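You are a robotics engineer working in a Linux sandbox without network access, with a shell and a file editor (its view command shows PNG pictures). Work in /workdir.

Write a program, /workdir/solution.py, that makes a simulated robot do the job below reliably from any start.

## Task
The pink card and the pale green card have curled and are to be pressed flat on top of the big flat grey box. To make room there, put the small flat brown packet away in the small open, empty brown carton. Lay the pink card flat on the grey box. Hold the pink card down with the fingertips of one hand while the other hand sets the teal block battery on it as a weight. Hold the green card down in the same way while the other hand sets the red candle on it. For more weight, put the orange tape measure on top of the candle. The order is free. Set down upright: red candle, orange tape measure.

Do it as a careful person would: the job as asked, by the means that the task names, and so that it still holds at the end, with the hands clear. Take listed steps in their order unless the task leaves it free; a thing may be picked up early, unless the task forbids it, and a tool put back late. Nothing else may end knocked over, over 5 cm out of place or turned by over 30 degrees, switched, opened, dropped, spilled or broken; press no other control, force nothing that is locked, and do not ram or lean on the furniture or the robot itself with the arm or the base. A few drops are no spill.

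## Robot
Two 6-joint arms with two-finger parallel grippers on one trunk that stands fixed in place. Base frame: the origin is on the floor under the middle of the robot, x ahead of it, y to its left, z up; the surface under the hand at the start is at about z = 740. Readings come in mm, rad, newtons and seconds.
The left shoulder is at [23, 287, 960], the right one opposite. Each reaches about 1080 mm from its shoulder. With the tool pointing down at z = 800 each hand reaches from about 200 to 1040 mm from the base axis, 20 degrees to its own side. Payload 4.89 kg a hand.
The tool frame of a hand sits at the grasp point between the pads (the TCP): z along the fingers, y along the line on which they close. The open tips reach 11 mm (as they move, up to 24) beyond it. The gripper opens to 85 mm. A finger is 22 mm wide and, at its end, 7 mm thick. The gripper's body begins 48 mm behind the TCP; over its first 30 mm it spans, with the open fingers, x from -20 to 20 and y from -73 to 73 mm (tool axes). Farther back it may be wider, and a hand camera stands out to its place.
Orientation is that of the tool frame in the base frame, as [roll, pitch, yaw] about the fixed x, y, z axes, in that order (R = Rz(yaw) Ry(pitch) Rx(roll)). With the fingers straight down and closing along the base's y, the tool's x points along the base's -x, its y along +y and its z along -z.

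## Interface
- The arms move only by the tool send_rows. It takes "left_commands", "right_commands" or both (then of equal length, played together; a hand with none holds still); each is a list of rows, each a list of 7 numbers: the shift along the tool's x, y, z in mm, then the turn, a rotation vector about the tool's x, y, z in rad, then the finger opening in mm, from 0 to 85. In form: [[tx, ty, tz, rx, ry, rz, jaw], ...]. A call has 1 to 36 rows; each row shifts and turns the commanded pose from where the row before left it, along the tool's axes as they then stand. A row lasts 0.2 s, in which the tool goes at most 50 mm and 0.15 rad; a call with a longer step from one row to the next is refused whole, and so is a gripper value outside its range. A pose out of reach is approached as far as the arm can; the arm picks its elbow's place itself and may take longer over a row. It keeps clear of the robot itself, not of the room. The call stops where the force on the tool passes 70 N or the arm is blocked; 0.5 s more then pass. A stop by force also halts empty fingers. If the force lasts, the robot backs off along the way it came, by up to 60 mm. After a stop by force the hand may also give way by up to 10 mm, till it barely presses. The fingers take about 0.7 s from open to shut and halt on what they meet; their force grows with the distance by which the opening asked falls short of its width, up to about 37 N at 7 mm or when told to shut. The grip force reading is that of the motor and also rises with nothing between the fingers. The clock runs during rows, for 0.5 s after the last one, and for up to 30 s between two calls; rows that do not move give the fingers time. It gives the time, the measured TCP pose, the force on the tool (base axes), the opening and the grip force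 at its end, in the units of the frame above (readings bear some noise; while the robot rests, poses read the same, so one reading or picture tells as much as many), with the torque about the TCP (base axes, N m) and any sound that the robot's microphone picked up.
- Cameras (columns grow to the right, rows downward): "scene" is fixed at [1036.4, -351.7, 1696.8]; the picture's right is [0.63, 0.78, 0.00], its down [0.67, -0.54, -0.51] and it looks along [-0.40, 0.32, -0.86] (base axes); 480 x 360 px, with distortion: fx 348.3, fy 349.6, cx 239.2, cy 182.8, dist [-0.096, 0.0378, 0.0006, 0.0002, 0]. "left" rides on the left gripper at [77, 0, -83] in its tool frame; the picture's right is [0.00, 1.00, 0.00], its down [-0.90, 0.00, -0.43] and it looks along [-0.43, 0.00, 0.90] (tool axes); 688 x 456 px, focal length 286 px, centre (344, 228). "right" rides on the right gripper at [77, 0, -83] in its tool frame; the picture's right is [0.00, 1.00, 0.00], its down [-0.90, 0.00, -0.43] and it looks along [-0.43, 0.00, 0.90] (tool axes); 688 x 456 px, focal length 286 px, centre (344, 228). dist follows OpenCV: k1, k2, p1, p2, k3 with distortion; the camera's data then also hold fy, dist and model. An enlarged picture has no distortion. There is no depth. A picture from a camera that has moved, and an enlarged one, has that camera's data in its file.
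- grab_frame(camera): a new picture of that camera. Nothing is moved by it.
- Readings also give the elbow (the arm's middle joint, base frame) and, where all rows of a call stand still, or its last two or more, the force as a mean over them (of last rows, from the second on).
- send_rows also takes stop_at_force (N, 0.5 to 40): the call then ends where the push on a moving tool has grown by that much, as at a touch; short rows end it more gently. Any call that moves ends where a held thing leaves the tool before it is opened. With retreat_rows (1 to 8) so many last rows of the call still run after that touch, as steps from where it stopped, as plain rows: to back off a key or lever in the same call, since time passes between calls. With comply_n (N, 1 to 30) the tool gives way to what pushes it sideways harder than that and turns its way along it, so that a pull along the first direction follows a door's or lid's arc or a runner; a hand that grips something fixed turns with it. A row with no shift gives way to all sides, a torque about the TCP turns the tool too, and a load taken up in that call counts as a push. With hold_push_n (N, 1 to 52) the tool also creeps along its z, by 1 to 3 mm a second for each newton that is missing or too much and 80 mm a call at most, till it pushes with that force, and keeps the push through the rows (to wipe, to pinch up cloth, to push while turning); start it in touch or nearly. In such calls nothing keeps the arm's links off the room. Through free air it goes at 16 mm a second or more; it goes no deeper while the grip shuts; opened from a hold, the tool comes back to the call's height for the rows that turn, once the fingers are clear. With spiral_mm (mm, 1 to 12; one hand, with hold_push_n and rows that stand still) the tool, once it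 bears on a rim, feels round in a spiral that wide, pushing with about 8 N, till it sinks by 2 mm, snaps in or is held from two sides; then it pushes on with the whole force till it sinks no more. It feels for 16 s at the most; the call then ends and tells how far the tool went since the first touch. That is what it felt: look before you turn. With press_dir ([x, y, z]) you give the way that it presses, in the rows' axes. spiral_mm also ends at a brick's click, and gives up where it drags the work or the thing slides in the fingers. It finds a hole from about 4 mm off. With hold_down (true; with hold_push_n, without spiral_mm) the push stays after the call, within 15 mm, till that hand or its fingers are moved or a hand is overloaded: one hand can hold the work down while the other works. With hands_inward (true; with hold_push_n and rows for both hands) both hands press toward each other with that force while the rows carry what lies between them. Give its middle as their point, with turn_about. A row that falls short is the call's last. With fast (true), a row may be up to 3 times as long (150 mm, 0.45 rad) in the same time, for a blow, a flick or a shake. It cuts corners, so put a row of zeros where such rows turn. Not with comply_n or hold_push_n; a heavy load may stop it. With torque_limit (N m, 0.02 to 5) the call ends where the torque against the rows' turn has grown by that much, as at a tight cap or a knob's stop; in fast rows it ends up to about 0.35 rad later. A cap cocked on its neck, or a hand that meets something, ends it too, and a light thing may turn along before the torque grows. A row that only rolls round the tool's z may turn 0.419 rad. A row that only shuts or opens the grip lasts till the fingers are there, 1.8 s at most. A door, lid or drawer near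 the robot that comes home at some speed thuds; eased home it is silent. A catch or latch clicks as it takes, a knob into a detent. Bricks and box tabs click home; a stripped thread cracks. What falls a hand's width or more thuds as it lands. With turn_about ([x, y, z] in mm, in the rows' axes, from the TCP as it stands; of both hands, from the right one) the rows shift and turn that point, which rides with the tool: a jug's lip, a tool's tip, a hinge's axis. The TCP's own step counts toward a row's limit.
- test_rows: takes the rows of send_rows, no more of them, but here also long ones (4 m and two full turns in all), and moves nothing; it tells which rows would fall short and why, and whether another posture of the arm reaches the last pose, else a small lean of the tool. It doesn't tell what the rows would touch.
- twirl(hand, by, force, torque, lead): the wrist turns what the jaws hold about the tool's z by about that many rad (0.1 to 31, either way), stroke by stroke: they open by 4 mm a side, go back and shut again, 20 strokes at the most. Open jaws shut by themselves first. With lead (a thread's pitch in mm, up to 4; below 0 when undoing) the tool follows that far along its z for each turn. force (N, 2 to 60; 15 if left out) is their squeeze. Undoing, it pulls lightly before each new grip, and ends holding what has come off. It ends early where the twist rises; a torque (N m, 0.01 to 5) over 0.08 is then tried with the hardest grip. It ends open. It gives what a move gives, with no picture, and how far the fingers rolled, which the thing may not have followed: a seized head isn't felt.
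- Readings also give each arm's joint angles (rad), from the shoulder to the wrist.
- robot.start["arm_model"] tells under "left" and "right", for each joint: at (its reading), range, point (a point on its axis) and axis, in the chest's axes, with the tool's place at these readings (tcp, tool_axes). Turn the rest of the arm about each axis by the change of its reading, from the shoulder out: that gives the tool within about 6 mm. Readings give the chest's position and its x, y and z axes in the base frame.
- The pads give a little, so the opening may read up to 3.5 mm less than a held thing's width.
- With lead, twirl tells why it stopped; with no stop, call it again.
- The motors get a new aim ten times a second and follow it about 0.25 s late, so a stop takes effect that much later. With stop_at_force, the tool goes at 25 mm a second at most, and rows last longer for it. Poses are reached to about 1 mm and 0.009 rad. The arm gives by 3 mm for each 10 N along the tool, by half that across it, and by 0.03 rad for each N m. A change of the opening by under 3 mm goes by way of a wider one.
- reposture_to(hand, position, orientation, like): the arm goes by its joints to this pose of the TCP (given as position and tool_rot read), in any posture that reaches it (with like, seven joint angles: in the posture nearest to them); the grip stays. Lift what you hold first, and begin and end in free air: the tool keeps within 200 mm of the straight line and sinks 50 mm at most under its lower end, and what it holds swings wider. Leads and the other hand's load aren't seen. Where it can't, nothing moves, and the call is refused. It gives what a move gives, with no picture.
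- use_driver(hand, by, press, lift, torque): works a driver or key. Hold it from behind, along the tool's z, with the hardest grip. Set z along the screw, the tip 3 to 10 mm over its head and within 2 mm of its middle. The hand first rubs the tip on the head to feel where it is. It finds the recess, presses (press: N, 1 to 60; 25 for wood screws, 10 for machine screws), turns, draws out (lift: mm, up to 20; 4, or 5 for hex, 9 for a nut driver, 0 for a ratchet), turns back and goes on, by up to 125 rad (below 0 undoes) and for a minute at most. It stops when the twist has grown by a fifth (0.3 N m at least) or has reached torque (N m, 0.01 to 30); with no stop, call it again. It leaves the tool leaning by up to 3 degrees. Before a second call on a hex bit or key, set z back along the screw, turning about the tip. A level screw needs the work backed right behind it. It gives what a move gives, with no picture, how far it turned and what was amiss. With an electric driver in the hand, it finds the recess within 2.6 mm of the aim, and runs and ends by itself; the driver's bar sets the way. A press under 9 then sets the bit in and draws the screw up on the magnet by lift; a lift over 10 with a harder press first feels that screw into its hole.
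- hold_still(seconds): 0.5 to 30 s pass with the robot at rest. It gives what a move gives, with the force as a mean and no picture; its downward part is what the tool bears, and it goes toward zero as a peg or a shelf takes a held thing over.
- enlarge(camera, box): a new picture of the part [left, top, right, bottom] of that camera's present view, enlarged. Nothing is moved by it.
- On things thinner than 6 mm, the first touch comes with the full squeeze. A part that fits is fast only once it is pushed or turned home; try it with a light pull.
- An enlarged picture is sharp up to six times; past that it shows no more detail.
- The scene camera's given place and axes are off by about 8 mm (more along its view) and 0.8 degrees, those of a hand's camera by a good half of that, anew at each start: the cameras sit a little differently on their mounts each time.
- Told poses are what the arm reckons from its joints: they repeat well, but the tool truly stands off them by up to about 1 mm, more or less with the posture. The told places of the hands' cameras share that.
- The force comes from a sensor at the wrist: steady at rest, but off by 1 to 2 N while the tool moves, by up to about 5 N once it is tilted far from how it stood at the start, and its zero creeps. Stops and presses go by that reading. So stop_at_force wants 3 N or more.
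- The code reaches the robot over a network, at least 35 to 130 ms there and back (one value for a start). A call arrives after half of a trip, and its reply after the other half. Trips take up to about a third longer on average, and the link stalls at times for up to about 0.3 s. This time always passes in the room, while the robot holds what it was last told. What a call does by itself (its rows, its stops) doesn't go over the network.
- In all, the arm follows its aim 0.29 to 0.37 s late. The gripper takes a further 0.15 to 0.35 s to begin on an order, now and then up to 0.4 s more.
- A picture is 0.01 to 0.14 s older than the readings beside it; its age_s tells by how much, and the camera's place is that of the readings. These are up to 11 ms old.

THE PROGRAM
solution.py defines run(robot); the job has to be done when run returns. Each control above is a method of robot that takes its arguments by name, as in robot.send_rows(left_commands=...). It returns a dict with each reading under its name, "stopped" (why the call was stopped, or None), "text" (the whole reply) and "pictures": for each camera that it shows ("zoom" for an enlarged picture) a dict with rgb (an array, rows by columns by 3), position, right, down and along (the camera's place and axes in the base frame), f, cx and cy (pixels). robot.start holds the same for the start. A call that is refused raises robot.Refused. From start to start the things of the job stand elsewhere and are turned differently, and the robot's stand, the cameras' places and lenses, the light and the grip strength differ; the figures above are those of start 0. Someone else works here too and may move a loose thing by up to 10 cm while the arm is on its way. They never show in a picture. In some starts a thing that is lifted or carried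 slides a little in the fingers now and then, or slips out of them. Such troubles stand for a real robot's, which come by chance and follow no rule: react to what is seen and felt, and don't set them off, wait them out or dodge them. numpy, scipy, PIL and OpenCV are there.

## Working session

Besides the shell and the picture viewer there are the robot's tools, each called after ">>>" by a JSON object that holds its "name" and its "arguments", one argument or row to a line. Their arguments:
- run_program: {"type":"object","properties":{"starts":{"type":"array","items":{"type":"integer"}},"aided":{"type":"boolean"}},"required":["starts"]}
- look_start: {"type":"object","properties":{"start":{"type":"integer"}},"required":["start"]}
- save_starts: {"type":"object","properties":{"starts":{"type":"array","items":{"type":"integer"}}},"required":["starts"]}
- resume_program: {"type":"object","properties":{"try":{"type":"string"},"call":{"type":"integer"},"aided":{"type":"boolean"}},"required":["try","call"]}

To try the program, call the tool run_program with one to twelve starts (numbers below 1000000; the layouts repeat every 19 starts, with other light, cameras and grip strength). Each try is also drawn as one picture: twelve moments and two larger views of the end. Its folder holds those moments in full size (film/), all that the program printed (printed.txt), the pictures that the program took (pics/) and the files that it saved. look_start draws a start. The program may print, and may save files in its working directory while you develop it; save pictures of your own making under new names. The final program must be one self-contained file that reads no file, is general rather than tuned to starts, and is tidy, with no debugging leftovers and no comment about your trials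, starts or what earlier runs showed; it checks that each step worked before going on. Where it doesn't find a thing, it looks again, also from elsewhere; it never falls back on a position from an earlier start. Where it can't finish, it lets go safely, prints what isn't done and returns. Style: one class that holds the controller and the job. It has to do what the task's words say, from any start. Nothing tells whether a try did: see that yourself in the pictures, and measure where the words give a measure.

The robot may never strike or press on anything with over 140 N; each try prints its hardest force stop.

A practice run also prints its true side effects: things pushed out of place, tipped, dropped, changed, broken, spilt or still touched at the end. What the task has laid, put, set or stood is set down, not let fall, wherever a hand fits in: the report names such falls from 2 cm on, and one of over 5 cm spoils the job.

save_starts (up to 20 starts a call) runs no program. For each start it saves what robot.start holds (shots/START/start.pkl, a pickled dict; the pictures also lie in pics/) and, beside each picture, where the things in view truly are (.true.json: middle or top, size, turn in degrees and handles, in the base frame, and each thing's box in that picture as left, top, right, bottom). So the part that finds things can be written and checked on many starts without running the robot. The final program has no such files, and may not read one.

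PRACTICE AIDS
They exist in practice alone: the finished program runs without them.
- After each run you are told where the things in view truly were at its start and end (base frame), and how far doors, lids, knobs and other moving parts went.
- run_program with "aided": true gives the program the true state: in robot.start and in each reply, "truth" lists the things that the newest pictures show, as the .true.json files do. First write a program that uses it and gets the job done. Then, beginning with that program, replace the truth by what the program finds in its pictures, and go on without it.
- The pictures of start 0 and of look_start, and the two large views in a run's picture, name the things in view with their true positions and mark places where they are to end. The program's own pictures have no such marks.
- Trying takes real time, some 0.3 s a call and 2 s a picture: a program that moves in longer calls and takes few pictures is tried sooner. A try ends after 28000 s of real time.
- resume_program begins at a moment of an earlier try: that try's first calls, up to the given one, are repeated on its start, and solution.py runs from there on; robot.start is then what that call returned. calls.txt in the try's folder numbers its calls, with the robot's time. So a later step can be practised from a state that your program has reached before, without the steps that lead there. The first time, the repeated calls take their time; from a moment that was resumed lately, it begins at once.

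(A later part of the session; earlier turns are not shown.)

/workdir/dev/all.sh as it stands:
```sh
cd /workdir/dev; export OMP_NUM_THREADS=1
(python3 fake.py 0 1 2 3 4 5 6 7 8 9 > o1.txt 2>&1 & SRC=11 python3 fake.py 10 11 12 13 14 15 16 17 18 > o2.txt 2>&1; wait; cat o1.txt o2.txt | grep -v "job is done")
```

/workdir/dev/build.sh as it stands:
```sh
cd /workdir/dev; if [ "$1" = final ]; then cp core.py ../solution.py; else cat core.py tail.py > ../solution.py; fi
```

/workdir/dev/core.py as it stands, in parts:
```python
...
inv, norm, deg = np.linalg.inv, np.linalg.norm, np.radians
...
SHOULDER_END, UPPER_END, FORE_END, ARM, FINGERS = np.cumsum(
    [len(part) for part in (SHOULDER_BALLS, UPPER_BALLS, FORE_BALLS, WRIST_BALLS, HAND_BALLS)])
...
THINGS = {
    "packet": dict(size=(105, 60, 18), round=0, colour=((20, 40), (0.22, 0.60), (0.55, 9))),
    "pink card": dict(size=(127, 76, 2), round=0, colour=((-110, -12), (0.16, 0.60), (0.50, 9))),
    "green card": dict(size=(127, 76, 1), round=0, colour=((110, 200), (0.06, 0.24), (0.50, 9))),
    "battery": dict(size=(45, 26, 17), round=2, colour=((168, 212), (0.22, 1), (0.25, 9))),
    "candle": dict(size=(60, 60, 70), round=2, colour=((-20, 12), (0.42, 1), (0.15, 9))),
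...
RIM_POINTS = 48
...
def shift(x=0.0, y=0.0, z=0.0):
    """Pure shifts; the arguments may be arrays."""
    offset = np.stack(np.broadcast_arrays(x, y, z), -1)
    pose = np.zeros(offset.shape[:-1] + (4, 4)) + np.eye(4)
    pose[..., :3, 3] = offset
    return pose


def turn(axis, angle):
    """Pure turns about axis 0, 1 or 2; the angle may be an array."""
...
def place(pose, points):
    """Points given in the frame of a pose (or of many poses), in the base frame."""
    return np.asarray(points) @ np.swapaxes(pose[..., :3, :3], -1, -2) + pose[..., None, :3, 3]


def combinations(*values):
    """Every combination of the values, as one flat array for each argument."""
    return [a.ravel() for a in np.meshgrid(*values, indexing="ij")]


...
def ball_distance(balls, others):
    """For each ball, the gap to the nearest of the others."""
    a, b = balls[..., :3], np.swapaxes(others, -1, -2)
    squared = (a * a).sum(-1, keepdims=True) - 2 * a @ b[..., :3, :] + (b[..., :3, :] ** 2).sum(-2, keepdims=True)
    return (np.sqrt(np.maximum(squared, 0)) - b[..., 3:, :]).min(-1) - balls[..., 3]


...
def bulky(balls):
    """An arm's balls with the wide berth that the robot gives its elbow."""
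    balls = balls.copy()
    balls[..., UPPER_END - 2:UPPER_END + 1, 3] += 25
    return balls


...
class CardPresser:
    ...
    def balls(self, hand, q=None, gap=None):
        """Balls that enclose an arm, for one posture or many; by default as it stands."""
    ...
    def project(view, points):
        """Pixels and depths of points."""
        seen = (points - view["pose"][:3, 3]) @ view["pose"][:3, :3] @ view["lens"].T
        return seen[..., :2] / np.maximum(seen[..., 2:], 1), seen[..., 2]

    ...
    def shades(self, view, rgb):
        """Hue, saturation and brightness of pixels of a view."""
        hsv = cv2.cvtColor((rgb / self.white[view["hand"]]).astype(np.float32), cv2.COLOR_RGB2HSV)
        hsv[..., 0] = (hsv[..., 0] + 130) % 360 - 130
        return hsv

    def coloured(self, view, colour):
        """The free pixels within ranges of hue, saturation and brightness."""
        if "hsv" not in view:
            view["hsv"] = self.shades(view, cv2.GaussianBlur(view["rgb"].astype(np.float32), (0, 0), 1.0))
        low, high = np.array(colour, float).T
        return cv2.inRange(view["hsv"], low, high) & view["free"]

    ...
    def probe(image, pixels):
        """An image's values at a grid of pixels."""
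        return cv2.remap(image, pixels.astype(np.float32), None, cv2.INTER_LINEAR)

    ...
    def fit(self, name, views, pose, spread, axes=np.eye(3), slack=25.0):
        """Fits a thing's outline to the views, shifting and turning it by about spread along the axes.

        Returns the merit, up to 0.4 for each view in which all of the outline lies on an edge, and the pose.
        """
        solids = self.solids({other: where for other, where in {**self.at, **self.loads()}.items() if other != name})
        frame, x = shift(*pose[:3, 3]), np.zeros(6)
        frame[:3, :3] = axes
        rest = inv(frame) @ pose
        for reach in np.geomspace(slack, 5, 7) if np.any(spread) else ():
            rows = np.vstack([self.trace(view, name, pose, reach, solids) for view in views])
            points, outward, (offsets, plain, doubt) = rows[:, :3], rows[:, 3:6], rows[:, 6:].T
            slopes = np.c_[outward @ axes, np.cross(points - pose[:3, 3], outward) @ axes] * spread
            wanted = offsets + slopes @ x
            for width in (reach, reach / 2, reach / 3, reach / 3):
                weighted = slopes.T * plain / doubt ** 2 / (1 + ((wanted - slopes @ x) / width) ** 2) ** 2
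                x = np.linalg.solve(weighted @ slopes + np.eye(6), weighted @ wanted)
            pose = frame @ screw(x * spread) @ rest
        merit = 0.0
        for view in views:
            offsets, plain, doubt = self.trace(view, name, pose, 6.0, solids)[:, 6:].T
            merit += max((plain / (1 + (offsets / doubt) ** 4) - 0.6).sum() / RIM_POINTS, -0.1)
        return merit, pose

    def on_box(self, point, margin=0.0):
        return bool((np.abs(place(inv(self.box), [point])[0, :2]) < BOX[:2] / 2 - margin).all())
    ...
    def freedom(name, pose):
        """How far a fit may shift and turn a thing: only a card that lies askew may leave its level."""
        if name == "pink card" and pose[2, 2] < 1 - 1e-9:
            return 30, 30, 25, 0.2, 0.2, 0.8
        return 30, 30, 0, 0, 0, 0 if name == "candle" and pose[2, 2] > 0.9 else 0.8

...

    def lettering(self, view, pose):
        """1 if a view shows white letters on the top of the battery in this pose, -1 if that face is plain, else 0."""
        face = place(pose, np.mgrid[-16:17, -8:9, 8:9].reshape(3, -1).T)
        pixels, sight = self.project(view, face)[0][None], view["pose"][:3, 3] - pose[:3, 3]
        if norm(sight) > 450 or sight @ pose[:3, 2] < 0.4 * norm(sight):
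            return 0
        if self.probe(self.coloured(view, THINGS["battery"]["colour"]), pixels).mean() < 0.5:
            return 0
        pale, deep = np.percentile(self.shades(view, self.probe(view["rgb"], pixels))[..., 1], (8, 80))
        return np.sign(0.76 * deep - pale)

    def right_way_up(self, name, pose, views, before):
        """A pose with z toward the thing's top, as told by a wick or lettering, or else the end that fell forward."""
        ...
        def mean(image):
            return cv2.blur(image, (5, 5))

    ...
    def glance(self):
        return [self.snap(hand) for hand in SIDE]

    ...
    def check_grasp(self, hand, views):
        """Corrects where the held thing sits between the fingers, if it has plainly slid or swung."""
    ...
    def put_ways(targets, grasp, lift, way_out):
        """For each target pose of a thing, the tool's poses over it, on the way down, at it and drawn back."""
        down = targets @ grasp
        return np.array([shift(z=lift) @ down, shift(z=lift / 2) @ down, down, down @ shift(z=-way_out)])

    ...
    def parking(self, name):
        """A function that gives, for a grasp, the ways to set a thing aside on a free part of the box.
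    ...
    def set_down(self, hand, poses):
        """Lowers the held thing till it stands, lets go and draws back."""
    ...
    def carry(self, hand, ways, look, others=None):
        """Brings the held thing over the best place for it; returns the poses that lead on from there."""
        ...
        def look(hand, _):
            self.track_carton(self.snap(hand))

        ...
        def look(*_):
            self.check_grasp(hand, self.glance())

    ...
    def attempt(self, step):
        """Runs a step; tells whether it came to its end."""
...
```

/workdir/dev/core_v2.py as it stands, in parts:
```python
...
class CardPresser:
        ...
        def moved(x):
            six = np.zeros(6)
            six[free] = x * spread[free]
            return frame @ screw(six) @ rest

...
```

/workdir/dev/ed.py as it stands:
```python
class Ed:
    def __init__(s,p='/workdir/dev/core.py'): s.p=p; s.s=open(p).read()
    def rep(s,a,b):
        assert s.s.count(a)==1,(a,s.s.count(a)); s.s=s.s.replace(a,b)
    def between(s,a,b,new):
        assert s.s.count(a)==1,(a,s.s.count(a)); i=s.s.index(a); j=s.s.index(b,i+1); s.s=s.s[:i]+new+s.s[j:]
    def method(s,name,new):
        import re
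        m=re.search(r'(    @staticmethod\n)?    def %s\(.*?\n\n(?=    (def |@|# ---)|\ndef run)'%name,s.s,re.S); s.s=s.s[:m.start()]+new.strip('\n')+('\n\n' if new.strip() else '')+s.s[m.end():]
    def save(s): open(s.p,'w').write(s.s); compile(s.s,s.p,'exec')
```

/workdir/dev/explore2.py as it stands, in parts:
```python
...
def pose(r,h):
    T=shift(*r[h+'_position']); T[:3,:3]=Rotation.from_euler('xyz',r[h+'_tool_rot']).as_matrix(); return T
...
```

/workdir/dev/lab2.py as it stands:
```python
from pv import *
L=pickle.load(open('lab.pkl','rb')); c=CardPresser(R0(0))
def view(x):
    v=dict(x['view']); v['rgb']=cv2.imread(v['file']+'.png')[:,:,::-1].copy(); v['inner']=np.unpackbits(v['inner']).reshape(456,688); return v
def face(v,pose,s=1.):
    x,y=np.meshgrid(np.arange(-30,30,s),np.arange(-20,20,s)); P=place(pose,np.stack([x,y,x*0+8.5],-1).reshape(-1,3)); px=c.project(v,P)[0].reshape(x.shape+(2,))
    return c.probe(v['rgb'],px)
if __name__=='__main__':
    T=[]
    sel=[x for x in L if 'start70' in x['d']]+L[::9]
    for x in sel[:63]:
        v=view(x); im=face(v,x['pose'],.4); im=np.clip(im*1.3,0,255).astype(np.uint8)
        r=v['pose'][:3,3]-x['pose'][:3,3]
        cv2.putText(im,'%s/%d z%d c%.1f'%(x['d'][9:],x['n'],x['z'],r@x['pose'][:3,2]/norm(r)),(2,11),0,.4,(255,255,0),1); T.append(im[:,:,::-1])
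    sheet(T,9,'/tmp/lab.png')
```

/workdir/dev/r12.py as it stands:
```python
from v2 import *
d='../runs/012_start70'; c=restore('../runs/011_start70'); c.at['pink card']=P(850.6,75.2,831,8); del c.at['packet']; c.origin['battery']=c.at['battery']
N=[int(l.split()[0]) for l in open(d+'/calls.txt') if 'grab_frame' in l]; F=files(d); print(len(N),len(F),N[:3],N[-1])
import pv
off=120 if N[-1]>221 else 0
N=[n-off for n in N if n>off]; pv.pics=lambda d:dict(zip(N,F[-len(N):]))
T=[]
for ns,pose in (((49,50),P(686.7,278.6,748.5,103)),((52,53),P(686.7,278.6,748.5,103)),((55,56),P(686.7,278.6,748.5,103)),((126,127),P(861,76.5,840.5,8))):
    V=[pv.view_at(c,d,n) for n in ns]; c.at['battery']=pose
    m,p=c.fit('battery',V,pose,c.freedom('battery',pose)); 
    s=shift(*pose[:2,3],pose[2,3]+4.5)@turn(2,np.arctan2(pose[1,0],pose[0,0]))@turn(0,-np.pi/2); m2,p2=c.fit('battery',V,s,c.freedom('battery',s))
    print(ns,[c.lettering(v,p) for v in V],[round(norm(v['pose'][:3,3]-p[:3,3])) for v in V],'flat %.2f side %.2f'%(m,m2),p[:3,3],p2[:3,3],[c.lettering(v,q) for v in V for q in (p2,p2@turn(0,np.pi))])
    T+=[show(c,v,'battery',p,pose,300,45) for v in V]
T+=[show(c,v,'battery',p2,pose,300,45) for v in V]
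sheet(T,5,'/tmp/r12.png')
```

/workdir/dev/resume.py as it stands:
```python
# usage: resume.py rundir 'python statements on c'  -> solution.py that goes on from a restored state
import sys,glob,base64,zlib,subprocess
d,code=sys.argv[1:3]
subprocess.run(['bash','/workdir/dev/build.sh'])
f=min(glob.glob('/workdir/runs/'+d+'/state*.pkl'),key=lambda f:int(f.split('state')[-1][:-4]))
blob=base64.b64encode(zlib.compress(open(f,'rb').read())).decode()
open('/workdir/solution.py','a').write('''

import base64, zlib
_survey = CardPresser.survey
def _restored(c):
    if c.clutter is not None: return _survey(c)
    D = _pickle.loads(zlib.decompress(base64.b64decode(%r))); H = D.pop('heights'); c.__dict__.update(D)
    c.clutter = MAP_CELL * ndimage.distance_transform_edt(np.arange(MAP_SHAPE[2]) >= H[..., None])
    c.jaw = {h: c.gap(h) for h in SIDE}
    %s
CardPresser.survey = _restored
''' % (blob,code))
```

View /tmp/r12.png

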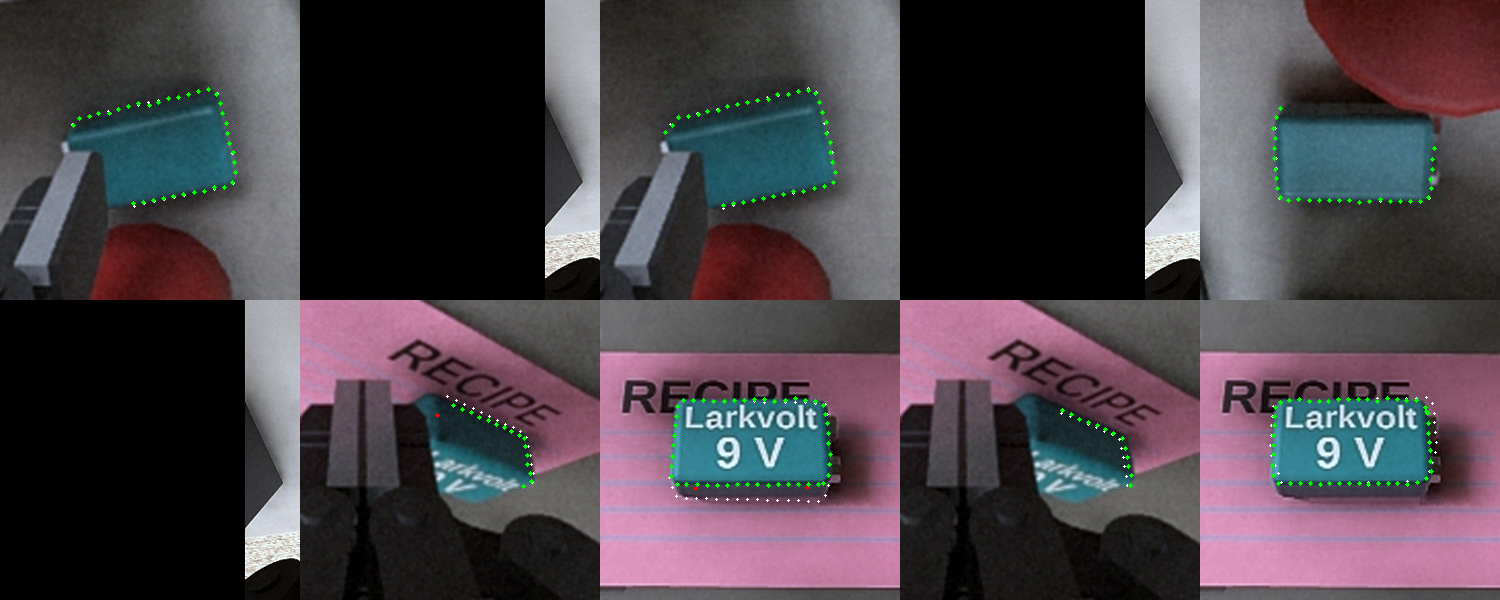

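```bash
cd /workdir/dev; python3 - <<'EOF'
from ed import Ed
e=Ed()
e.method('lettering','''
    def lettering(self, view, pose):
        """1 if a view shows letters in the middle of the battery's top in this pose, -1 if it is plain, else 0."""
        face = np.mgrid[-17:18, -10:11, 8:9].reshape(3, -1).T
        pixels, sight = self.project(view, place(pose, face))[0][None], view["pose"][:3, 3] - pose[:3, 3]
        teal = self.probe(self.coloured(view, THINGS["battery"]["colour"]), pixels).mean()
        if teal < 0.55 or norm(sight) > 450 or sight @ pose[:3, 2] < 0.4 * norm(sight):
            return 0
        saturation = self.shades(view, self.probe(view["rgb"], pixels))[0, :, 1]
        pale = saturation < 0.72 * np.percentile(saturation, 80)
        return -1 if pale.mean() < 0.06 else int((np.abs(face[pale, :2].mean(0)) < (6, 3.5)).all())
''')
e.rep('''            merit += max((plain / (1 + (offsets / doubt) ** 4) - 0.6).sum() / RIM_POINTS, -0.1)
''','''            merit += max((plain / (1 + (offsets / doubt) ** 4) - 0.6).sum() / RIM_POINTS, -0.1)
            if name == "battery" and max(self.lettering(view, pose @ turn(0, roll)) for roll in (0, np.pi)) > 0:
                merit += 0.25
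''')
e.rep('''        Returns the merit, up to 0.4 for each view in which all of the outline lies on an edge, and the pose.
''','''        Returns the merit and the pose. A view adds 0.4 if all of the outline lies on an edge, and more for lettering.
''')
e.save()
EOF
python3 r12.py 2>&1 | tail -4
cat > lab4.py <<'EOF'
from lab2 import *
from collections import Counter
C=Counter()
for x in L:
    v=view(x); v['free']=cv2.dilate(v['inner'],np.ones((7,7))); v['blobs']={}; c.white=x['white']; pose=x['pose']; c.at={}
    if abs(pose[2,2])<.9 or x['z']>450: continue
    down='start70' in x['d'] and x['n']>120
    m,p=c.fit('battery',[v],pose,c.freedom('battery',pose))
    l=c.lettering(v,p); C['down' if down else 'up',int(l)]+=1
    s=shift(*pose[:2,3],pose[2,3]+4.5)@turn(2,np.arctan2(pose[1,0],pose[0,0]))@turn(0,-np.pi/2); m2,p2=c.fit('battery',[v],s,c.freedom('battery',s))
    l2=max(c.lettering(v,p2@turn(0,r)) for r in (0,np.pi)); C['side',int(l2)]+=1; C['side wins',bool(.95*m2>m+.01 and m2>.17)]+=1
    if (l<0)!=down and l or (.95*m2>m+.01 and m2>.17): print(x['d'],x['n'],l,l2,'%.2f %.2f'%(m,m2))
print(sorted(C.items()))
EOF
python3 lab4.py
```

```text
(49, 50) [0, 0] [181, 670] flat 0.29 side 0.21 [686.79 278.73 748.5 ] [684.02 278.79 753.  ] [0, 0, 0, 0]
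(52, 53) [0, 0] [180, 670] flat 0.31 side 0.20 [686.4  278.63 748.5 ] [683.97 278.72 753.  ] [0, 0, 0, 0]
(55, 56) [-1, 0] [172, 669] flat 0.25 side 0.29 [686.98 277.72 748.5 ] [686.65 278.21 753.  ] [0, 0, 0, 0]
(126, 127) [0, 1] [186, 175] flat 0.46 side 0.46 [860.65  76.71 840.5 ] [861.39  77.49 845.  ] [0, 0, 0, 0]
011_start61 96 0 1 0.13 0.20
011_start68 106 1 1 0.32 0.40
011_start70 129 -1 0 0.28 0.39
[(('down', -1), 6), (('down', 0), 2), (('side', 0), 160), (('side', 1), 6), (('side wins', False), 163), (('side wins', True), 3), (('up', 0), 29), (('up', 1), 129)]
```

```bash
cd /workdir/dev; python3 - <<'EOF'
from ed import Ed
e=Ed()
e.rep('''            return np.array([pose[:2, 3] for pose in (self.box, self.carton, *self.at.values())])
''','''            return np.array([(*pose[:2, 3], 20 * pose[2, 2]) for pose in (self.box, self.carton, *self.at.values())])
''')
e.rep('''"""Looks, and looks again for as long as something is seen to move; returns how far things have moved."""''',
      '''"""Looks, and again for as long as something is seen to move; returns how far things have moved or tipped."""''')
e.save()
EOF
awk 'length>120{print FILENAME":"NR": "length": "$0}' core.py | cut -c9-; python3 -m pyflakes core.py 2>&1 | head; python3 - <<'EOF'
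import re
s=open('/workdir/dev/core.py').read()
for n in set(re.findall(r'def (\w+)',s))|set(re.findall(r'\b([A-Z_]{3,})\b',s))|set(re.findall(r'self\.(\w+)',s)):
    if len(re.findall(r'\b'+n+r'\b',s))<2: print('once:',n)
EOF
```

```text
498: 122:             offset = chance.normal((0, -0.1, 0, 0, 0, 0), (0.4, 0.3, 0.4, 0.6, 0.5, 0.8)) + (other[0][1][0] - way[-1]) / 3
540: 126:             x, y, z, yaw = combinations([280, 380, 480], np.arange(250, 800, 110), [1020, 1140, 1260], np.arange(-2, 3) * 0.8)
545: 124:         spots = [(cost + np.exp((60 - ball_distance(bulky(self.balls(hand, q[0]))[SHOULDER_END:], swept).min()) / 25), q[0])
751: 124:             chosen = [view for view in views if (np.abs(self.project(view, spot)[0] / view["lens"][:2, 2] - 1) < 1.1).all()]
940: 125:                 walls.append((rim @ shift(0, out / 2, up / 2) @ turn(0, -np.arctan2(out, up)), (long, 8, np.hypot(out, up))))
1110: 121:             cv2.fillConvexPoly(mask, cv2.convexHull(self.project(view, place(pose, cube * size))[0].astype(np.int32)), 1)
1222: 123:         yaw, slope, lean, along = combinations(deg([-90, 90]), deg([48, 53, 58]), deg(np.arange(-24, 25, 8)), [-24, 0, 24])
1223: 126:         targets = shift(along) @ turn(1, lean) @ turn(2, yaw) @ shift(2) @ turn(1, slope) @ turn(2, np.pi * (grasp[0, 3] > 0))
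1226: 123:         return self.put_ways(targets, grasp, 125.0, 90.0), 2 * np.abs(slope - deg(53)) + np.abs(lean) + np.abs(along) / 200
1230: 130:         x, y, yaw, pitch = combinations(np.arange(-90, 91, 30), np.arange(-60, 61, 30), deg(np.arange(0, 360, 15)), deg([25, 33]))
1233: 124:         outline = place(local, np.c_[np.transpose(combinations(*[np.linspace(-0.5, 0.5, 5)] * 2)) * size[:2], np.zeros(25)])
1268: 130:         stances = [np.eye(4), lying, turn(0, np.pi / 2), turn(0, -np.pi / 2)][:1 + (lying[2, 2] < 0.5) + 2 * (lying[2, 2] < -0.5)]
1439: 123:         self.attempt(lambda: self.set_down(hand, self.carry(hand, ways, lambda *_: self.check_grasp(hand, self.glance()))))
1607: 121:         steps = {"packet": self.stow_packet, "pink card": self.lay_card, "battery": partial(self.weight_card, "battery"),
python3.13: No module named pyflakes
once: __init__
once: CHAIN_APPROX_NONE
once: run
once: MORPH_OPEN
once: BORDER_CONSTANT
once: WARP_INVERSE_MAP
once: RETR_EXTERNAL
once: TCP
once: INTER_AREA
```

```bash
cd /workdir/dev; python3 - <<'EOF'
from ed import Ed
e=Ed()
e.rep('''            offset = chance.normal((0, -0.1, 0, 0, 0, 0), (0.4, 0.3, 0.4, 0.6, 0.5, 0.8)) + (other[0][1][0] - way[-1]) / 3
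''','''            offset = chance.normal((0, -0.1, 0, 0, 0, 0), (0.4, 0.3, 0.4, 0.6, 0.5, 0.8))
            offset += (other[0][1][0] - way[-1]) / 3
''')
e.rep('''            x, y, z, yaw = combinations([280, 380, 480], np.arange(250, 800, 110), [1020, 1140, 1260], np.arange(-2, 3) * 0.8)
''','''            x, y, z, yaw = combinations([280, 380, 480], np.arange(250, 800, 110), [1020, 1140, 1260],
                                        np.arange(-2, 3) * 0.8)
''')
e.rep('''        spots = [(cost + np.exp((60 - ball_distance(bulky(self.balls(hand, q[0]))[SHOULDER_END:], swept).min()) / 25), q[0])
                 for cost, _, q in options[:150]]
''','''        spots = []
        for cost, _, (q,) in options[:150]:
            apart = ball_distance(bulky(self.balls(hand, q))[SHOULDER_END:], swept).min()
            spots.append((cost + np.exp((60 - apart) / 25), q))
''')
e.rep('''            chosen = [view for view in views if (np.abs(self.project(view, spot)[0] / view["lens"][:2, 2] - 1) < 1.1).all()]
''','''            chosen = [view for view in views
                      if (np.abs(self.project(view, spot)[0] / view["lens"][:2, 2] - 1) < 1.1).all()]
''')
e.rep('''                walls.append((rim @ shift(0, out / 2, up / 2) @ turn(0, -np.arctan2(out, up)), (long, 8, np.hypot(out, up))))
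''','''                flap = rim @ shift(0, out / 2, up / 2) @ turn(0, -np.arctan2(out, up))
                walls.append((flap, (long, 8, np.hypot(out, up))))
''')
e.rep('''            cv2.fillConvexPoly(mask, cv2.convexHull(self.project(view, place(pose, cube * size))[0].astype(np.int32)), 1)
''','''            pixels = self.project(view, place(pose, cube * size))[0]
            cv2.fillConvexPoly(mask, cv2.convexHull(pixels.astype(np.int32)), 1)
''')
e.rep('''        yaw, slope, lean, along = combinations(deg([-90, 90]), deg([48, 53, 58]), deg(np.arange(-24, 25, 8)), [-24, 0, 24])
        targets = shift(along) @ turn(1, lean) @ turn(2, yaw) @ shift(2) @ turn(1, slope) @ turn(2, np.pi * (grasp[0, 3] > 0))
''','''        yaw, slope, lean, along = combinations(deg([-90, 90]), deg([48, 53, 58]), deg(np.arange(-24, 25, 8)),
                                               [-24, 0, 24])
        free_end_down = turn(1, slope) @ turn(2, np.pi * (grasp[0, 3] > 0))
        targets = shift(along) @ turn(1, lean) @ turn(2, yaw) @ shift(2) @ free_end_down
''')
e.rep('''        return self.put_ways(targets, grasp, 125.0, 90.0), 2 * np.abs(slope - deg(53)) + np.abs(lean) + np.abs(along) / 200
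''','''        penalty = 2 * np.abs(slope - deg(53)) + np.abs(lean) + np.abs(along) / 200
        return self.put_ways(targets, grasp, 125.0, 90.0), penalty
''')
e.rep('''        x, y, yaw, pitch = combinations(np.arange(-90, 91, 30), np.arange(-60, 61, 30), deg(np.arange(0, 360, 15)), deg([25, 33]))
''','''        xs, ys = np.arange(-90, 91, 30), np.arange(-60, 61, 30)
        x, y, yaw, pitch = combinations(xs, ys, deg(np.arange(0, 360, 15)), deg([25, 33]))
''')
e.rep('''        outline = place(local, np.c_[np.transpose(combinations(*[np.linspace(-0.5, 0.5, 5)] * 2)) * size[:2], np.zeros(25)])
''','''        outline = place(local, np.transpose(combinations(*[np.linspace(-0.5, 0.5, 5)] * 2, [0])) * size)
''')
e.rep('''        best = np.argsort(np.where(margin > 10, penalty, np.inf).reshape(35, -1), axis=0)[2:]
        np.put_along_axis(penalty.reshape(35, -1), best, np.inf, 0)
''','''        penalty = np.where(margin > 10, penalty, np.inf).reshape(len(xs) * len(ys), -1)
        np.put_along_axis(penalty, penalty.argsort(0)[2:], np.inf, 0)
''')
e.rep('''        return ways, np.where(margin > 10, penalty, np.inf)
''','''        return ways, penalty.ravel()
''')
e.rep('''"""For each free place on the box: over it, far edge down, the near edge let down, and drawn back."""''',
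'''"""The tool's poses over a place on the box, with the far edge down, the near edge let down, and drawn back.

        For each way that the card may be turned, the two best free places are kept.
        """''')
e.rep('''        stances = [np.eye(4), lying, turn(0, np.pi / 2), turn(0, -np.pi / 2)][:1 + (lying[2, 2] < 0.5) + 2 * (lying[2, 2] < -0.5)]
''','''        stances = [np.eye(4)] if lying[2, 2] > 0.5 else [np.eye(4), lying]
        if lying[2, 2] < -0.5:
            stances += [turn(0, np.pi / 2), turn(0, -np.pi / 2)]
''')
e.rep('''        name = self.held[hand][0]
        ways = self.parking(name)
        self.attempt(lambda: self.set_down(hand, self.carry(hand, ways, lambda *_: self.check_grasp(hand, self.glance()))))
''','''        def look(*_):
            self.check_grasp(hand, self.glance())

        name = self.held[hand][0]
        self.attempt(lambda: self.set_down(hand, self.carry(hand, self.parking(name), look)))
''')
e.rep('''        steps = {"packet": self.stow_packet, "pink card": self.lay_card, "battery": partial(self.weight_card, "battery"),
                 "candle": partial(self.weight_card, "candle"), "tape measure": self.top_candle}
''','''        steps = {"packet": self.stow_packet,
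                 "pink card": self.lay_card,
                 "battery": partial(self.weight_card, "battery"),
                 "candle": partial(self.weight_card, "candle"),
                 "tape measure": self.top_candle}
''')
e.save()
EOF
awk 'length>120{print NR": "length": "$0}' core.py; bash all.sh | cut -c1-150 | head -8;  LIE=1 bash all.sh | cut -c1-200 | uniq -c
```

```text
0 cpu 23 rt 239 (21, 'sew', 'l', 31) (34, 139, '') [22, 13, 186] [33, 34, 34, 30, 30] 19 
1 cpu 56 rt 261 (25, 'tin', 'r', 51) (30, 123, '') [18, 14, 163] [22, 34, 31, 29, 32] -49 
2 cpu 19 rt 244 (18, 'sew', 'l', 31) (27, 154, '') [16, 10, 166] [18, 32, 40, 13, 26] 19 
3 cpu 17 rt 241 (28, 'tin', 'l', 54) (25, 107, '') [19, 11, 38] [28, 44, 41, 28, 15] 20 
4 cpu 48 rt 235 (23, 'sew', 'r', 35) (35, 148, '') [20, 11, 162] [23, 34, 39, 43, 34] 7 
5 cpu 42 rt 246 (11, 'tow', 'r', 19) (34, 201, '') [27, 15, 45] [28, 34, 41, 43, 24] 5 R(t7 y97 cu D1.3)
6 cpu 27 rt 236 (10, 'sew', 'l', 31) (31, 188, '') [28, 14, 140] [27, 33, 41, 35, 25] 20 
7 cpu 47 rt 228 (30, 'tin', 'l', 54) (32, 148, '') [19, 20, 55] [18, 35, 30, 20, 23] 20 
Still running in the background as job /tmp/bash_jobs.1000/91957bddaacf (pid 7571).
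```

```bash
tail -n +9 /tmp/bash_jobs.1000/91957bddaacf/stdout; cd /workdir/dev; bash build.sh
```

```text
      1 0 cpu 19 rt 217 (31, 'tow', 'r', 19) (13, 70, '') [56] [29, 37, 14] -35 L(t15 y23 D1.3) L(t75 y-11 F cu D1.3)
      1 1 cpu 35 rt 203 (28, 'sew', 'l', 40) (19, 140, '') [47] [41, 25, 36] -74 PARKD D[ 0.9 -0.5 -0. ] R(t82 y48 F cu D1.3)
      1 2 cpu 22 rt 226 (-1, 'sew', 'l', 19) (16, 68, '') [56] [21, 6, 43] -37 L(t15 y133 D1.3) L(t75 y-39 F cu D1.3) PARKD D[ 0.9  0.5 -0. ] R(t8 y-9 cu D1.3) R(t98 y30 F cu D1.3)
      1 3 cpu 12 rt 213 (40, 'tin', 'l', 31) (12, 73, '') [140] [39, 32, 14] 20 L(t30 y55 F cu D1.3) R(t45 y147 cu D1.3) L(t60 y-8 F D1.7) PARKD D[ 0.4 -0.9  0. ]
      1 4 cpu 33 rt 225 (5, 'sew', 'r', 24) (9, 164, '') [155] [38, 42, 29] -64 PARKD D[ 1. -0.  0.] R(t67 y103 cu D2.2)
      6 there is no clear way to do the next step
      1 Not in place: tape measure
      1 5 cpu 23 rt 255 (2, 'sew', 'l', 31) (18, 139, '') [] [41, 43] 8 PARKD D[ 0.5 -0.9 -0. ] RESURVEY
      1 6 cpu 28 rt 195 (13, 'sew', 'l', 31) (31, 76, '') [52] [41, 34, 16] 5 R(t23 y-41 F cu D1.3)
      1 7 cpu 33 rt 197 (-6, 'sew', 'r', 31) (21, 136, '') [100] [41, 22, 19] -8 
      6 there is no clear way to do the next step
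      1 Not in place: candle, tape measure
      1 8 cpu 7 rt 172 (24, 'tow', 'r', 13) (14, 60, '') [] [35] 19 L(t67 y-54 D1.3) RESURVEY
      1 9 cpu 23 rt 218 (34, 'sew', 'l', 31) (35, 135, '') [57] [41, 25, 32] -53 R(t23 y-154 cu D1.3)
      1 10 cpu 35 rt 221 (44, 'sew', 'l', 27) (30, 71, '') [163] [41, 42, 21] 19 PARKD D[0.7 0.7 0. ]
      6 there is no clear way to do the next step
      1 Not in place: candle, tape measure
      1 11 cpu 35 rt 270 (11, 'sew', 'l', 31) (22, 102, '') [] [41] -20 PARKD D[-0.1 -1.  -0. ] RESURVEY
      6 there is no clear way to do the next step
      1 Not in place: candle, tape measure
      1 12 cpu 16 rt 231 (24, 'sew', 'l', 31) (22, 76, '') [] [41] -7 RESURVEY
      2 there is no clear way to do the next step
      1 13 cpu 51 rt 337 (22, 'tow', 'r', 19) (17, 262, '') [55] [27, 16, 27] -65 L(t15 y118 D1.3) R(t40 y41 D1.3) R(t40 y41 D1.3) PARKD D[-0. -0.  1.] PARKD D[-0.  0.  1.]
      1 14 cpu 19 rt 222 (9, 'sew', 'r', 23) (7, 159, (['attempt', 'work_on', 'weight_card', 'set_down', 'release', 'set_jaw'], np.int64(28), np.int64(30), 2.3, np.float64(70.86363636363636))) [54] [34, 26, 3
      1 15 cpu 41 rt 228 (19, 'sew', 'l', 19) (15, 71, '') [47] [24, 33, 18] 0 L(t75 y-37 F cu D1.3) PARKD D[ 0.3 -0.9 -0. ]
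      1 16 cpu 13 rt 196 (24, 'sew', 'r', 31) (10, 137, '') [155] [38, 6, 13] -58 L(t75 y-8 F cu D1.3) R(t67 y12 D2.2)
      1 17 cpu 32 rt 243 (35, 'sew', 'l', 40) (15, 149, '') [148] [37, 27, 30] 6 PARKD D[ 0.9 -0.5  0. ] PARKD D[ 0.5 -0.8 -0. ]
      1 18 cpu 32 rt 203 (11, 'sew', 'l', 31) (23, 141, '') [42] [41, 36, 34] 19 PARKD D[ 0.5 -0.9 -0. ]
```

>>> {"name": "run_program", "arguments": {
  "starts": [76,79,81,82,84,86,87,89,91,92,93,94]
}}

```text
start 76: the program ran to its end; ended at 326 s after 158 calls; force stops 0; side effects: none; picture: runs/013_start76/film.png
truly, at the start (base frame, mm): flat packet middle [777.0, 34.0, 839.0], turned 177.0 degrees; small brown carton inside top [610.0, -410.0, 744.0], turned 0.0 degrees; index card middle [485.0, -150.0, 852.0], turned 0.0 degrees; box of napkin rings middle [774.0, -26.0, 785.0], turned -93.0 degrees; teal nine volt battery middle [450.0, 314.0, 748.0], turned 35.0 degrees; green index card middle [701.0, -84.0, 830.0], turned 177.0 degrees; red pillar candle middle [806.0, 231.0, 775.0], turned -124.0 degrees; orange tape measure middle [869.0, -239.0, 774.0], turned 72.0 degrees; small brown carton left flap middle [546.0, -410.0, 885.0], turned to 100.1 degrees (shut 0.0, open 150.0); sewing machine hand wheel middle [665.0, 341.0, 980.0], turned to -0.0 degrees (shut 0.0, open 360.0); recipe tin lid middle [495.0, -150.0, 843.0], turned to -0.0 degrees (shut 0.0, open 100.0); sewing machine winder spindle middle [640.0, 404.0, 1046.0], turned to -0.0 degrees (shut 0.0, open 360.0); sewing machine bobbin winder middle [640.0, 412.0, 1043.0], slid to 0.0 (shut 0.0, open 12.0); small white box front flap middle [400.0, 159.0, 864.0], turned to 92.0 degrees (shut 0.0, open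 150.0); small brown carton middle [610.0, -410.0, 790.0], turned 0.0 degrees; sewing machine stitch dial middle [587.0, 423.0, 980.0], turned to 0.0 degrees (shut 0.0, open 144.0)
truly, at the end (base frame, mm): flat packet middle [600.0, -459.0, 789.0], turned 180.0 degrees; small brown carton inside top [610.0, -410.0, 744.0], turned 0.0 degrees; index card middle [820.0, 26.0, 831.0], turned 5.0 degrees; box of napkin rings middle [774.0, -26.0, 785.0], turned -93.0 degrees; teal nine volt battery middle [833.0, 26.0, 841.0], turned 6.0 degrees; green index card middle [701.0, -85.0, 830.0], turned 177.0 degrees; red pillar candle middle [712.0, -85.0, 866.0], turned -41.0 degrees; orange tape measure middle [711.0, -85.0, 935.0], turned 86.0 degrees; sewing machine stitch dial middle [587.0, 423.0, 980.0], turned to 0.0 degrees (shut 0.0, open 144.0); computer tower disc tray middle [526.0, -665.0, 1064.0], slid to 0.0 (shut 0.0, open 140.0); sewing machine bobbin winder middle [640.0, 412.0, 1043.0], slid to 0.0 (shut 0.0, open 12.0); sewing machine winder spindle middle [640.0, 404.0, 1046.0], turned to -0.0 degrees (shut 0.0, open 360.0); sewing machine start and stop button middle [594.0, 426.0, 875.0], slid to -0.0 (shut 0.0, open 3.0); sewing machine hand wheel middle [665.0, 341.0, 980.0], turned to -0.0 degrees (shut 0.0, open 360.0); sewing machine reverse button middle [597.0, 381.0, 875.0], slid to -0.0 (shut 0.0, open 3.0); sewing machine middle [644.0, 546.0, 908.0], turned -86.0 degrees
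truly, parts that move: small brown carton left flap turns from 0 (shut) to 150 (open) degrees: 100.1 at the start, 100.1 to 100.1 on the way, 100.1 at the end; sewing machine hand wheel turns from 0 (shut) to 360 (open) degrees: -0 at the start, -0 to -0 on the way, -0 at the end; recipe tin lid turns from 0 (shut) to 100 (open) degrees: -0 at the start, -0 to -0 on the way, -0 at the end; sewing machine winder spindle turns from 0 (shut) to 360 (open) degrees: -0 at the start, -0 to -0 on the way, -0 at the end; sewing machine bobbin winder slides from 0 (shut) to 12 (open) mm: 0 at the start, 0 to 0 on the way, 0 at the end; small white box front flap turns from 0 (shut) to 150 (open) degrees: 92 at the start, 92 to 92 on the way, 92 at the end; sewing machine stitch dial turns from 0 (shut) to 144 (open) degrees: 0 at the start, 0 to 0 on the way, 0 at the end; sewing machine reverse button slides from 0 (shut) to 3 (open) mm: -0 at the start, -0 to -0 on the way, -0 at the end
The job is done.

start 79: the program ran to its end; ended at 313 s after 154 calls; force stops 0; side effects: none; picture: runs/013_start79/film.png
truly, at the start (base frame, mm): flat packet middle [620.0, 30.0, 839.0], turned -97.0 degrees; small brown carton inside top [560.0, -310.0, 744.0], turned 0.0 degrees; index card middle [435.0, -50.0, 852.0], turned 0.0 degrees; box of napkin rings middle [680.0, 23.0, 785.0], turned -7.0 degrees; teal nine volt battery middle [432.0, 429.0, 748.0], turned -2.0 degrees; green index card middle [733.0, -54.0, 830.0], turned -97.0 degrees; red pillar candle middle [732.0, 332.0, 775.0], turned -51.0 degrees; orange tape measure middle [790.0, -171.0, 774.0], turned 176.0 degrees; small brown carton left flap middle [496.0, -310.0, 885.0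], turned to 100.1 degrees (shut 0.0, open 150.0); sewing machine winder spindle middle [590.0, 504.0, 1046.0], turned to -0.0 degrees (shut 0.0, open 360.0); sewing machine hand wheel middle [615.0, 441.0, 980.0], turned to -0.0 degrees (shut 0.0, open 360.0); sewing machine bobbin winder middle [590.0, 512.0, 1043.0], slid to 0.0 (shut 0.0, open 12.0); sewing machine stitch dial middle [537.0, 523.0, 980.0], turned to 0.0 degrees (shut 0.0, open 144.0); small brown carton middle [560.0, -310.0, 790.0], turned 0.0 degrees; sewing machine reverse button middle [547.0, 481.0, 875.0], slid to -0.0 (shut 0.0, open 3.0); computer tower middle [627.0, -562.0, 928.0], turned -89.0 degrees
truly, at the end (base frame, mm): flat packet middle [560.0, -360.0, 775.0], turned 180.0 degrees; small brown carton inside top [560.0, -310.0, 744.0], turned 0.0 degrees; index card middle [662.0, 57.0, 831.0], turned 39.0 degrees; box of napkin rings middle [680.0, 23.0, 785.0], turned -7.0 degrees; teal nine volt battery middle [672.0, 63.0, 841.0], turned -141.0 degrees; green index card middle [733.0, -54.0, 830.0], turned -97.0 degrees; red pillar candle middle [730.0, -65.0, 866.0], turned -57.0 degrees; orange tape measure middle [729.0, -64.0, 935.0], turned -172.0 degrees; sewing machine winder spindle middle [590.0, 504.0, 1046.0], turned to -0.0 degrees (shut 0.0, open 360.0); sewing machine bobbin winder middle [590.0, 512.0, 1043.0], slid to 0.0 (shut 0.0, open 12.0); computer tower eject button middle [419.0, -621.0, 1042.0], slid to -0.0 (shut 0.0, open 3.0); sewing machine hand wheel middle [615.0, 441.0, 980.0], turned to -0.0 degrees (shut 0.0, open 360.0); computer tower middle [627.0, -562.0, 928.0], turned -89.0 degrees; small brown carton left flap middle [495.0, -310.0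, 885.0], turned to 100.1 degrees (shut 0.0, open 150.0); sewing machine middle [594.0, 646.0, 908.0], turned -86.0 degrees
truly, parts that move: small brown carton left flap turns from 0 (shut) to 150 (open) degrees: 100.1 at the start, 100.1 to 100.1 on the way, 100.1 at the end; sewing machine winder spindle turns from 0 (shut) to 360 (open) degrees: -0 at the start, -0 to -0 on the way, -0 at the end; sewing machine hand wheel turns from 0 (shut) to 360 (open) degrees: -0 at the start, -0 to -0 on the way, -0 at the end; sewing machine bobbin winder slides from 0 (shut) to 12 (open) mm: 0 at the start, 0 to 0 on the way, 0 at the end; sewing machine stitch dial turns from 0 (shut) to 144 (open) degrees: 0 at the start, 0 to 0 on the way, 0 at the end; sewing machine reverse button slides from 0 (shut) to 3 (open) mm: -0 at the start, -0 to -0 on the way, -0 at the end; sewing machine start and stop button slides from 0 (shut) to 3 (open) mm: -0 at the start, -0 to -0 on the way, -0 at the end; small white box front flap turns from 0 (shut) to 150 (open) degrees: 92 at the start, 92 to 92 on the way, 92 at the end
The job is done.

start 81: the program ran to its end; ended at 374 s after 158 calls; force stops 0; side effects: none; picture: runs/013_start81/film.png
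truly, at the start (base frame, mm): flat packet middle [836.0, -5.0, 839.0], turned 177.0 degrees; index card middle [535.0, -100.0, 852.0], turned 0.0 degrees; box of napkin rings middle [833.0, -65.0, 785.0], turned -93.0 degrees; teal nine volt battery middle [522.0, 442.0, 748.0], turned -169.0 degrees; green index card middle [760.0, -124.0, 830.0], turned 177.0 degrees; red pillar candle middle [645.0, 254.0, 775.0], turned -129.0 degrees; orange tape measure middle [780.0, -284.0, 774.0], turned -173.0 degrees; small white box front flap middle [450.0, 209.0, 864.0], turned to 92.0 degrees (shut 0.0, open 150.0); sewing machine hand wheel middle [715.0, 391.0, 980.0], turned to -0.0 degrees (shut 0.0, open 360.0); small white box middle [495.0, 215.0, 782.0], turned -82.0 degrees; small brown carton left flap middle [596.0, -360.0, 885.0], turned to 100.1 degrees (shut 0.0, open 150.0); sewing machine winder spindle middle [690.0, 454.0, 1046.0], turned to -0.0 degrees (shut 0.0, open 360.0); sewing machine stitch dial middle [637.0, 473.0, 980.0], turned to 0.0 degrees (shut 0.0, open 144.0); sewing machine bobbin winder middle [690.0, 462.0, 1043.0], slid to 0.0 (shut 0.0, open 12.0); recipe tin lid middle [545.0, -100.0, 843.0], turned to -0.0 degrees (shut 0.0, open 100.0); sewing machine reverse button middle [647.0, 431.0, 875.0], slid to -0.0 (shut 0.0, open 3.0)
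truly, at the end (base frame, mm): flat packet middle [660.0, -401.0, 775.0], turned 180.0 degrees; index card middle [843.0, -4.0, 831.0], turned -1.0 degrees; box of napkin rings middle [833.0, -65.0, 785.0], turned -93.0 degrees; teal nine volt battery middle [856.0, -3.0, 841.0], turned 148.0 degrees; green index card middle [760.0, -124.0, 830.0], turned 177.0 degrees; red pillar candle middle [772.0, -125.0, 866.0], turned -117.0 degrees; orange tape measure middle [773.0, -125.0, 935.0], turned -167.0 degrees; sewing machine stitch dial middle [637.0, 473.0, 980.0], turned to 0.0 degrees (shut 0.0, open 144.0); sewing machine winder spindle middle [690.0, 454.0, 1046.0], turned to -0.0 degrees (shut 0.0, open 360.0); sewing machine bobbin winder middle [690.0, 462.0, 1043.0], slid to 0.0 (shut 0.0, open 12.0); sewing machine hand wheel middle [715.0, 391.0, 980.0], turned to -0.0 degrees (shut 0.0, open 360.0); sewing machine start and stop button middle [644.0, 476.0, 875.0], slid to -0.0 (shut 0.0, open 3.0); computer tower disc tray middle [576.0, -615.0, 1064.0], slid to 0.0 (shut 0.0, open 140.0); sewing machine reverse button middle [647.0, 431.0, 875.0], slid to -0.0 (shut 0.0, open 3.0); sewing machine middle [694.0, 596.0, 908.0], turned -86.0 degrees; sewing machine plug middle [533.0, 503.0, 761.0], turned 20.0 degrees
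truly, parts that move: small white box front flap turns from 0 (shut) to 150 (open) degrees: 92 at the start, 92 to 92 on the way, 92 at the end; sewing machine hand wheel turns from 0 (shut) to 360 (open) degrees: -0 at the start, -0 to -0 on the way, -0 at the end; small brown carton left flap turns from 0 (shut) to 150 (open) degrees: 100.1 at the start, 100.1 to 100.1 on the way, 100.1 at the end; sewing machine winder spindle turns from 0 (shut) to 360 (open) degrees: -0 at the start, -0 to -0 on the way, -0 at the end; sewing machine stitch dial turns from 0 (shut) to 144 (open) degrees: 0 at the start, 0 to 0 on the way, 0 at the end; sewing machine bobbin winder slides from 0 (shut) to 12 (open) mm: 0 at the start, 0 to 0 on the way, 0 at the end; recipe tin lid turns from 0 (shut) to 100 (open) degrees: -0 at the start, -0 to -0 on the way, -0 at the end; sewing machine reverse button slides from 0 (shut) to 3 (open) mm: -0 at the start, -0 to -0 on the way, -0 at the end
The job is done.

start 82: the program ran to its end; ended at 553 s after 352 calls; force stops 0; side effects: none; picture: runs/013_start82/film.png
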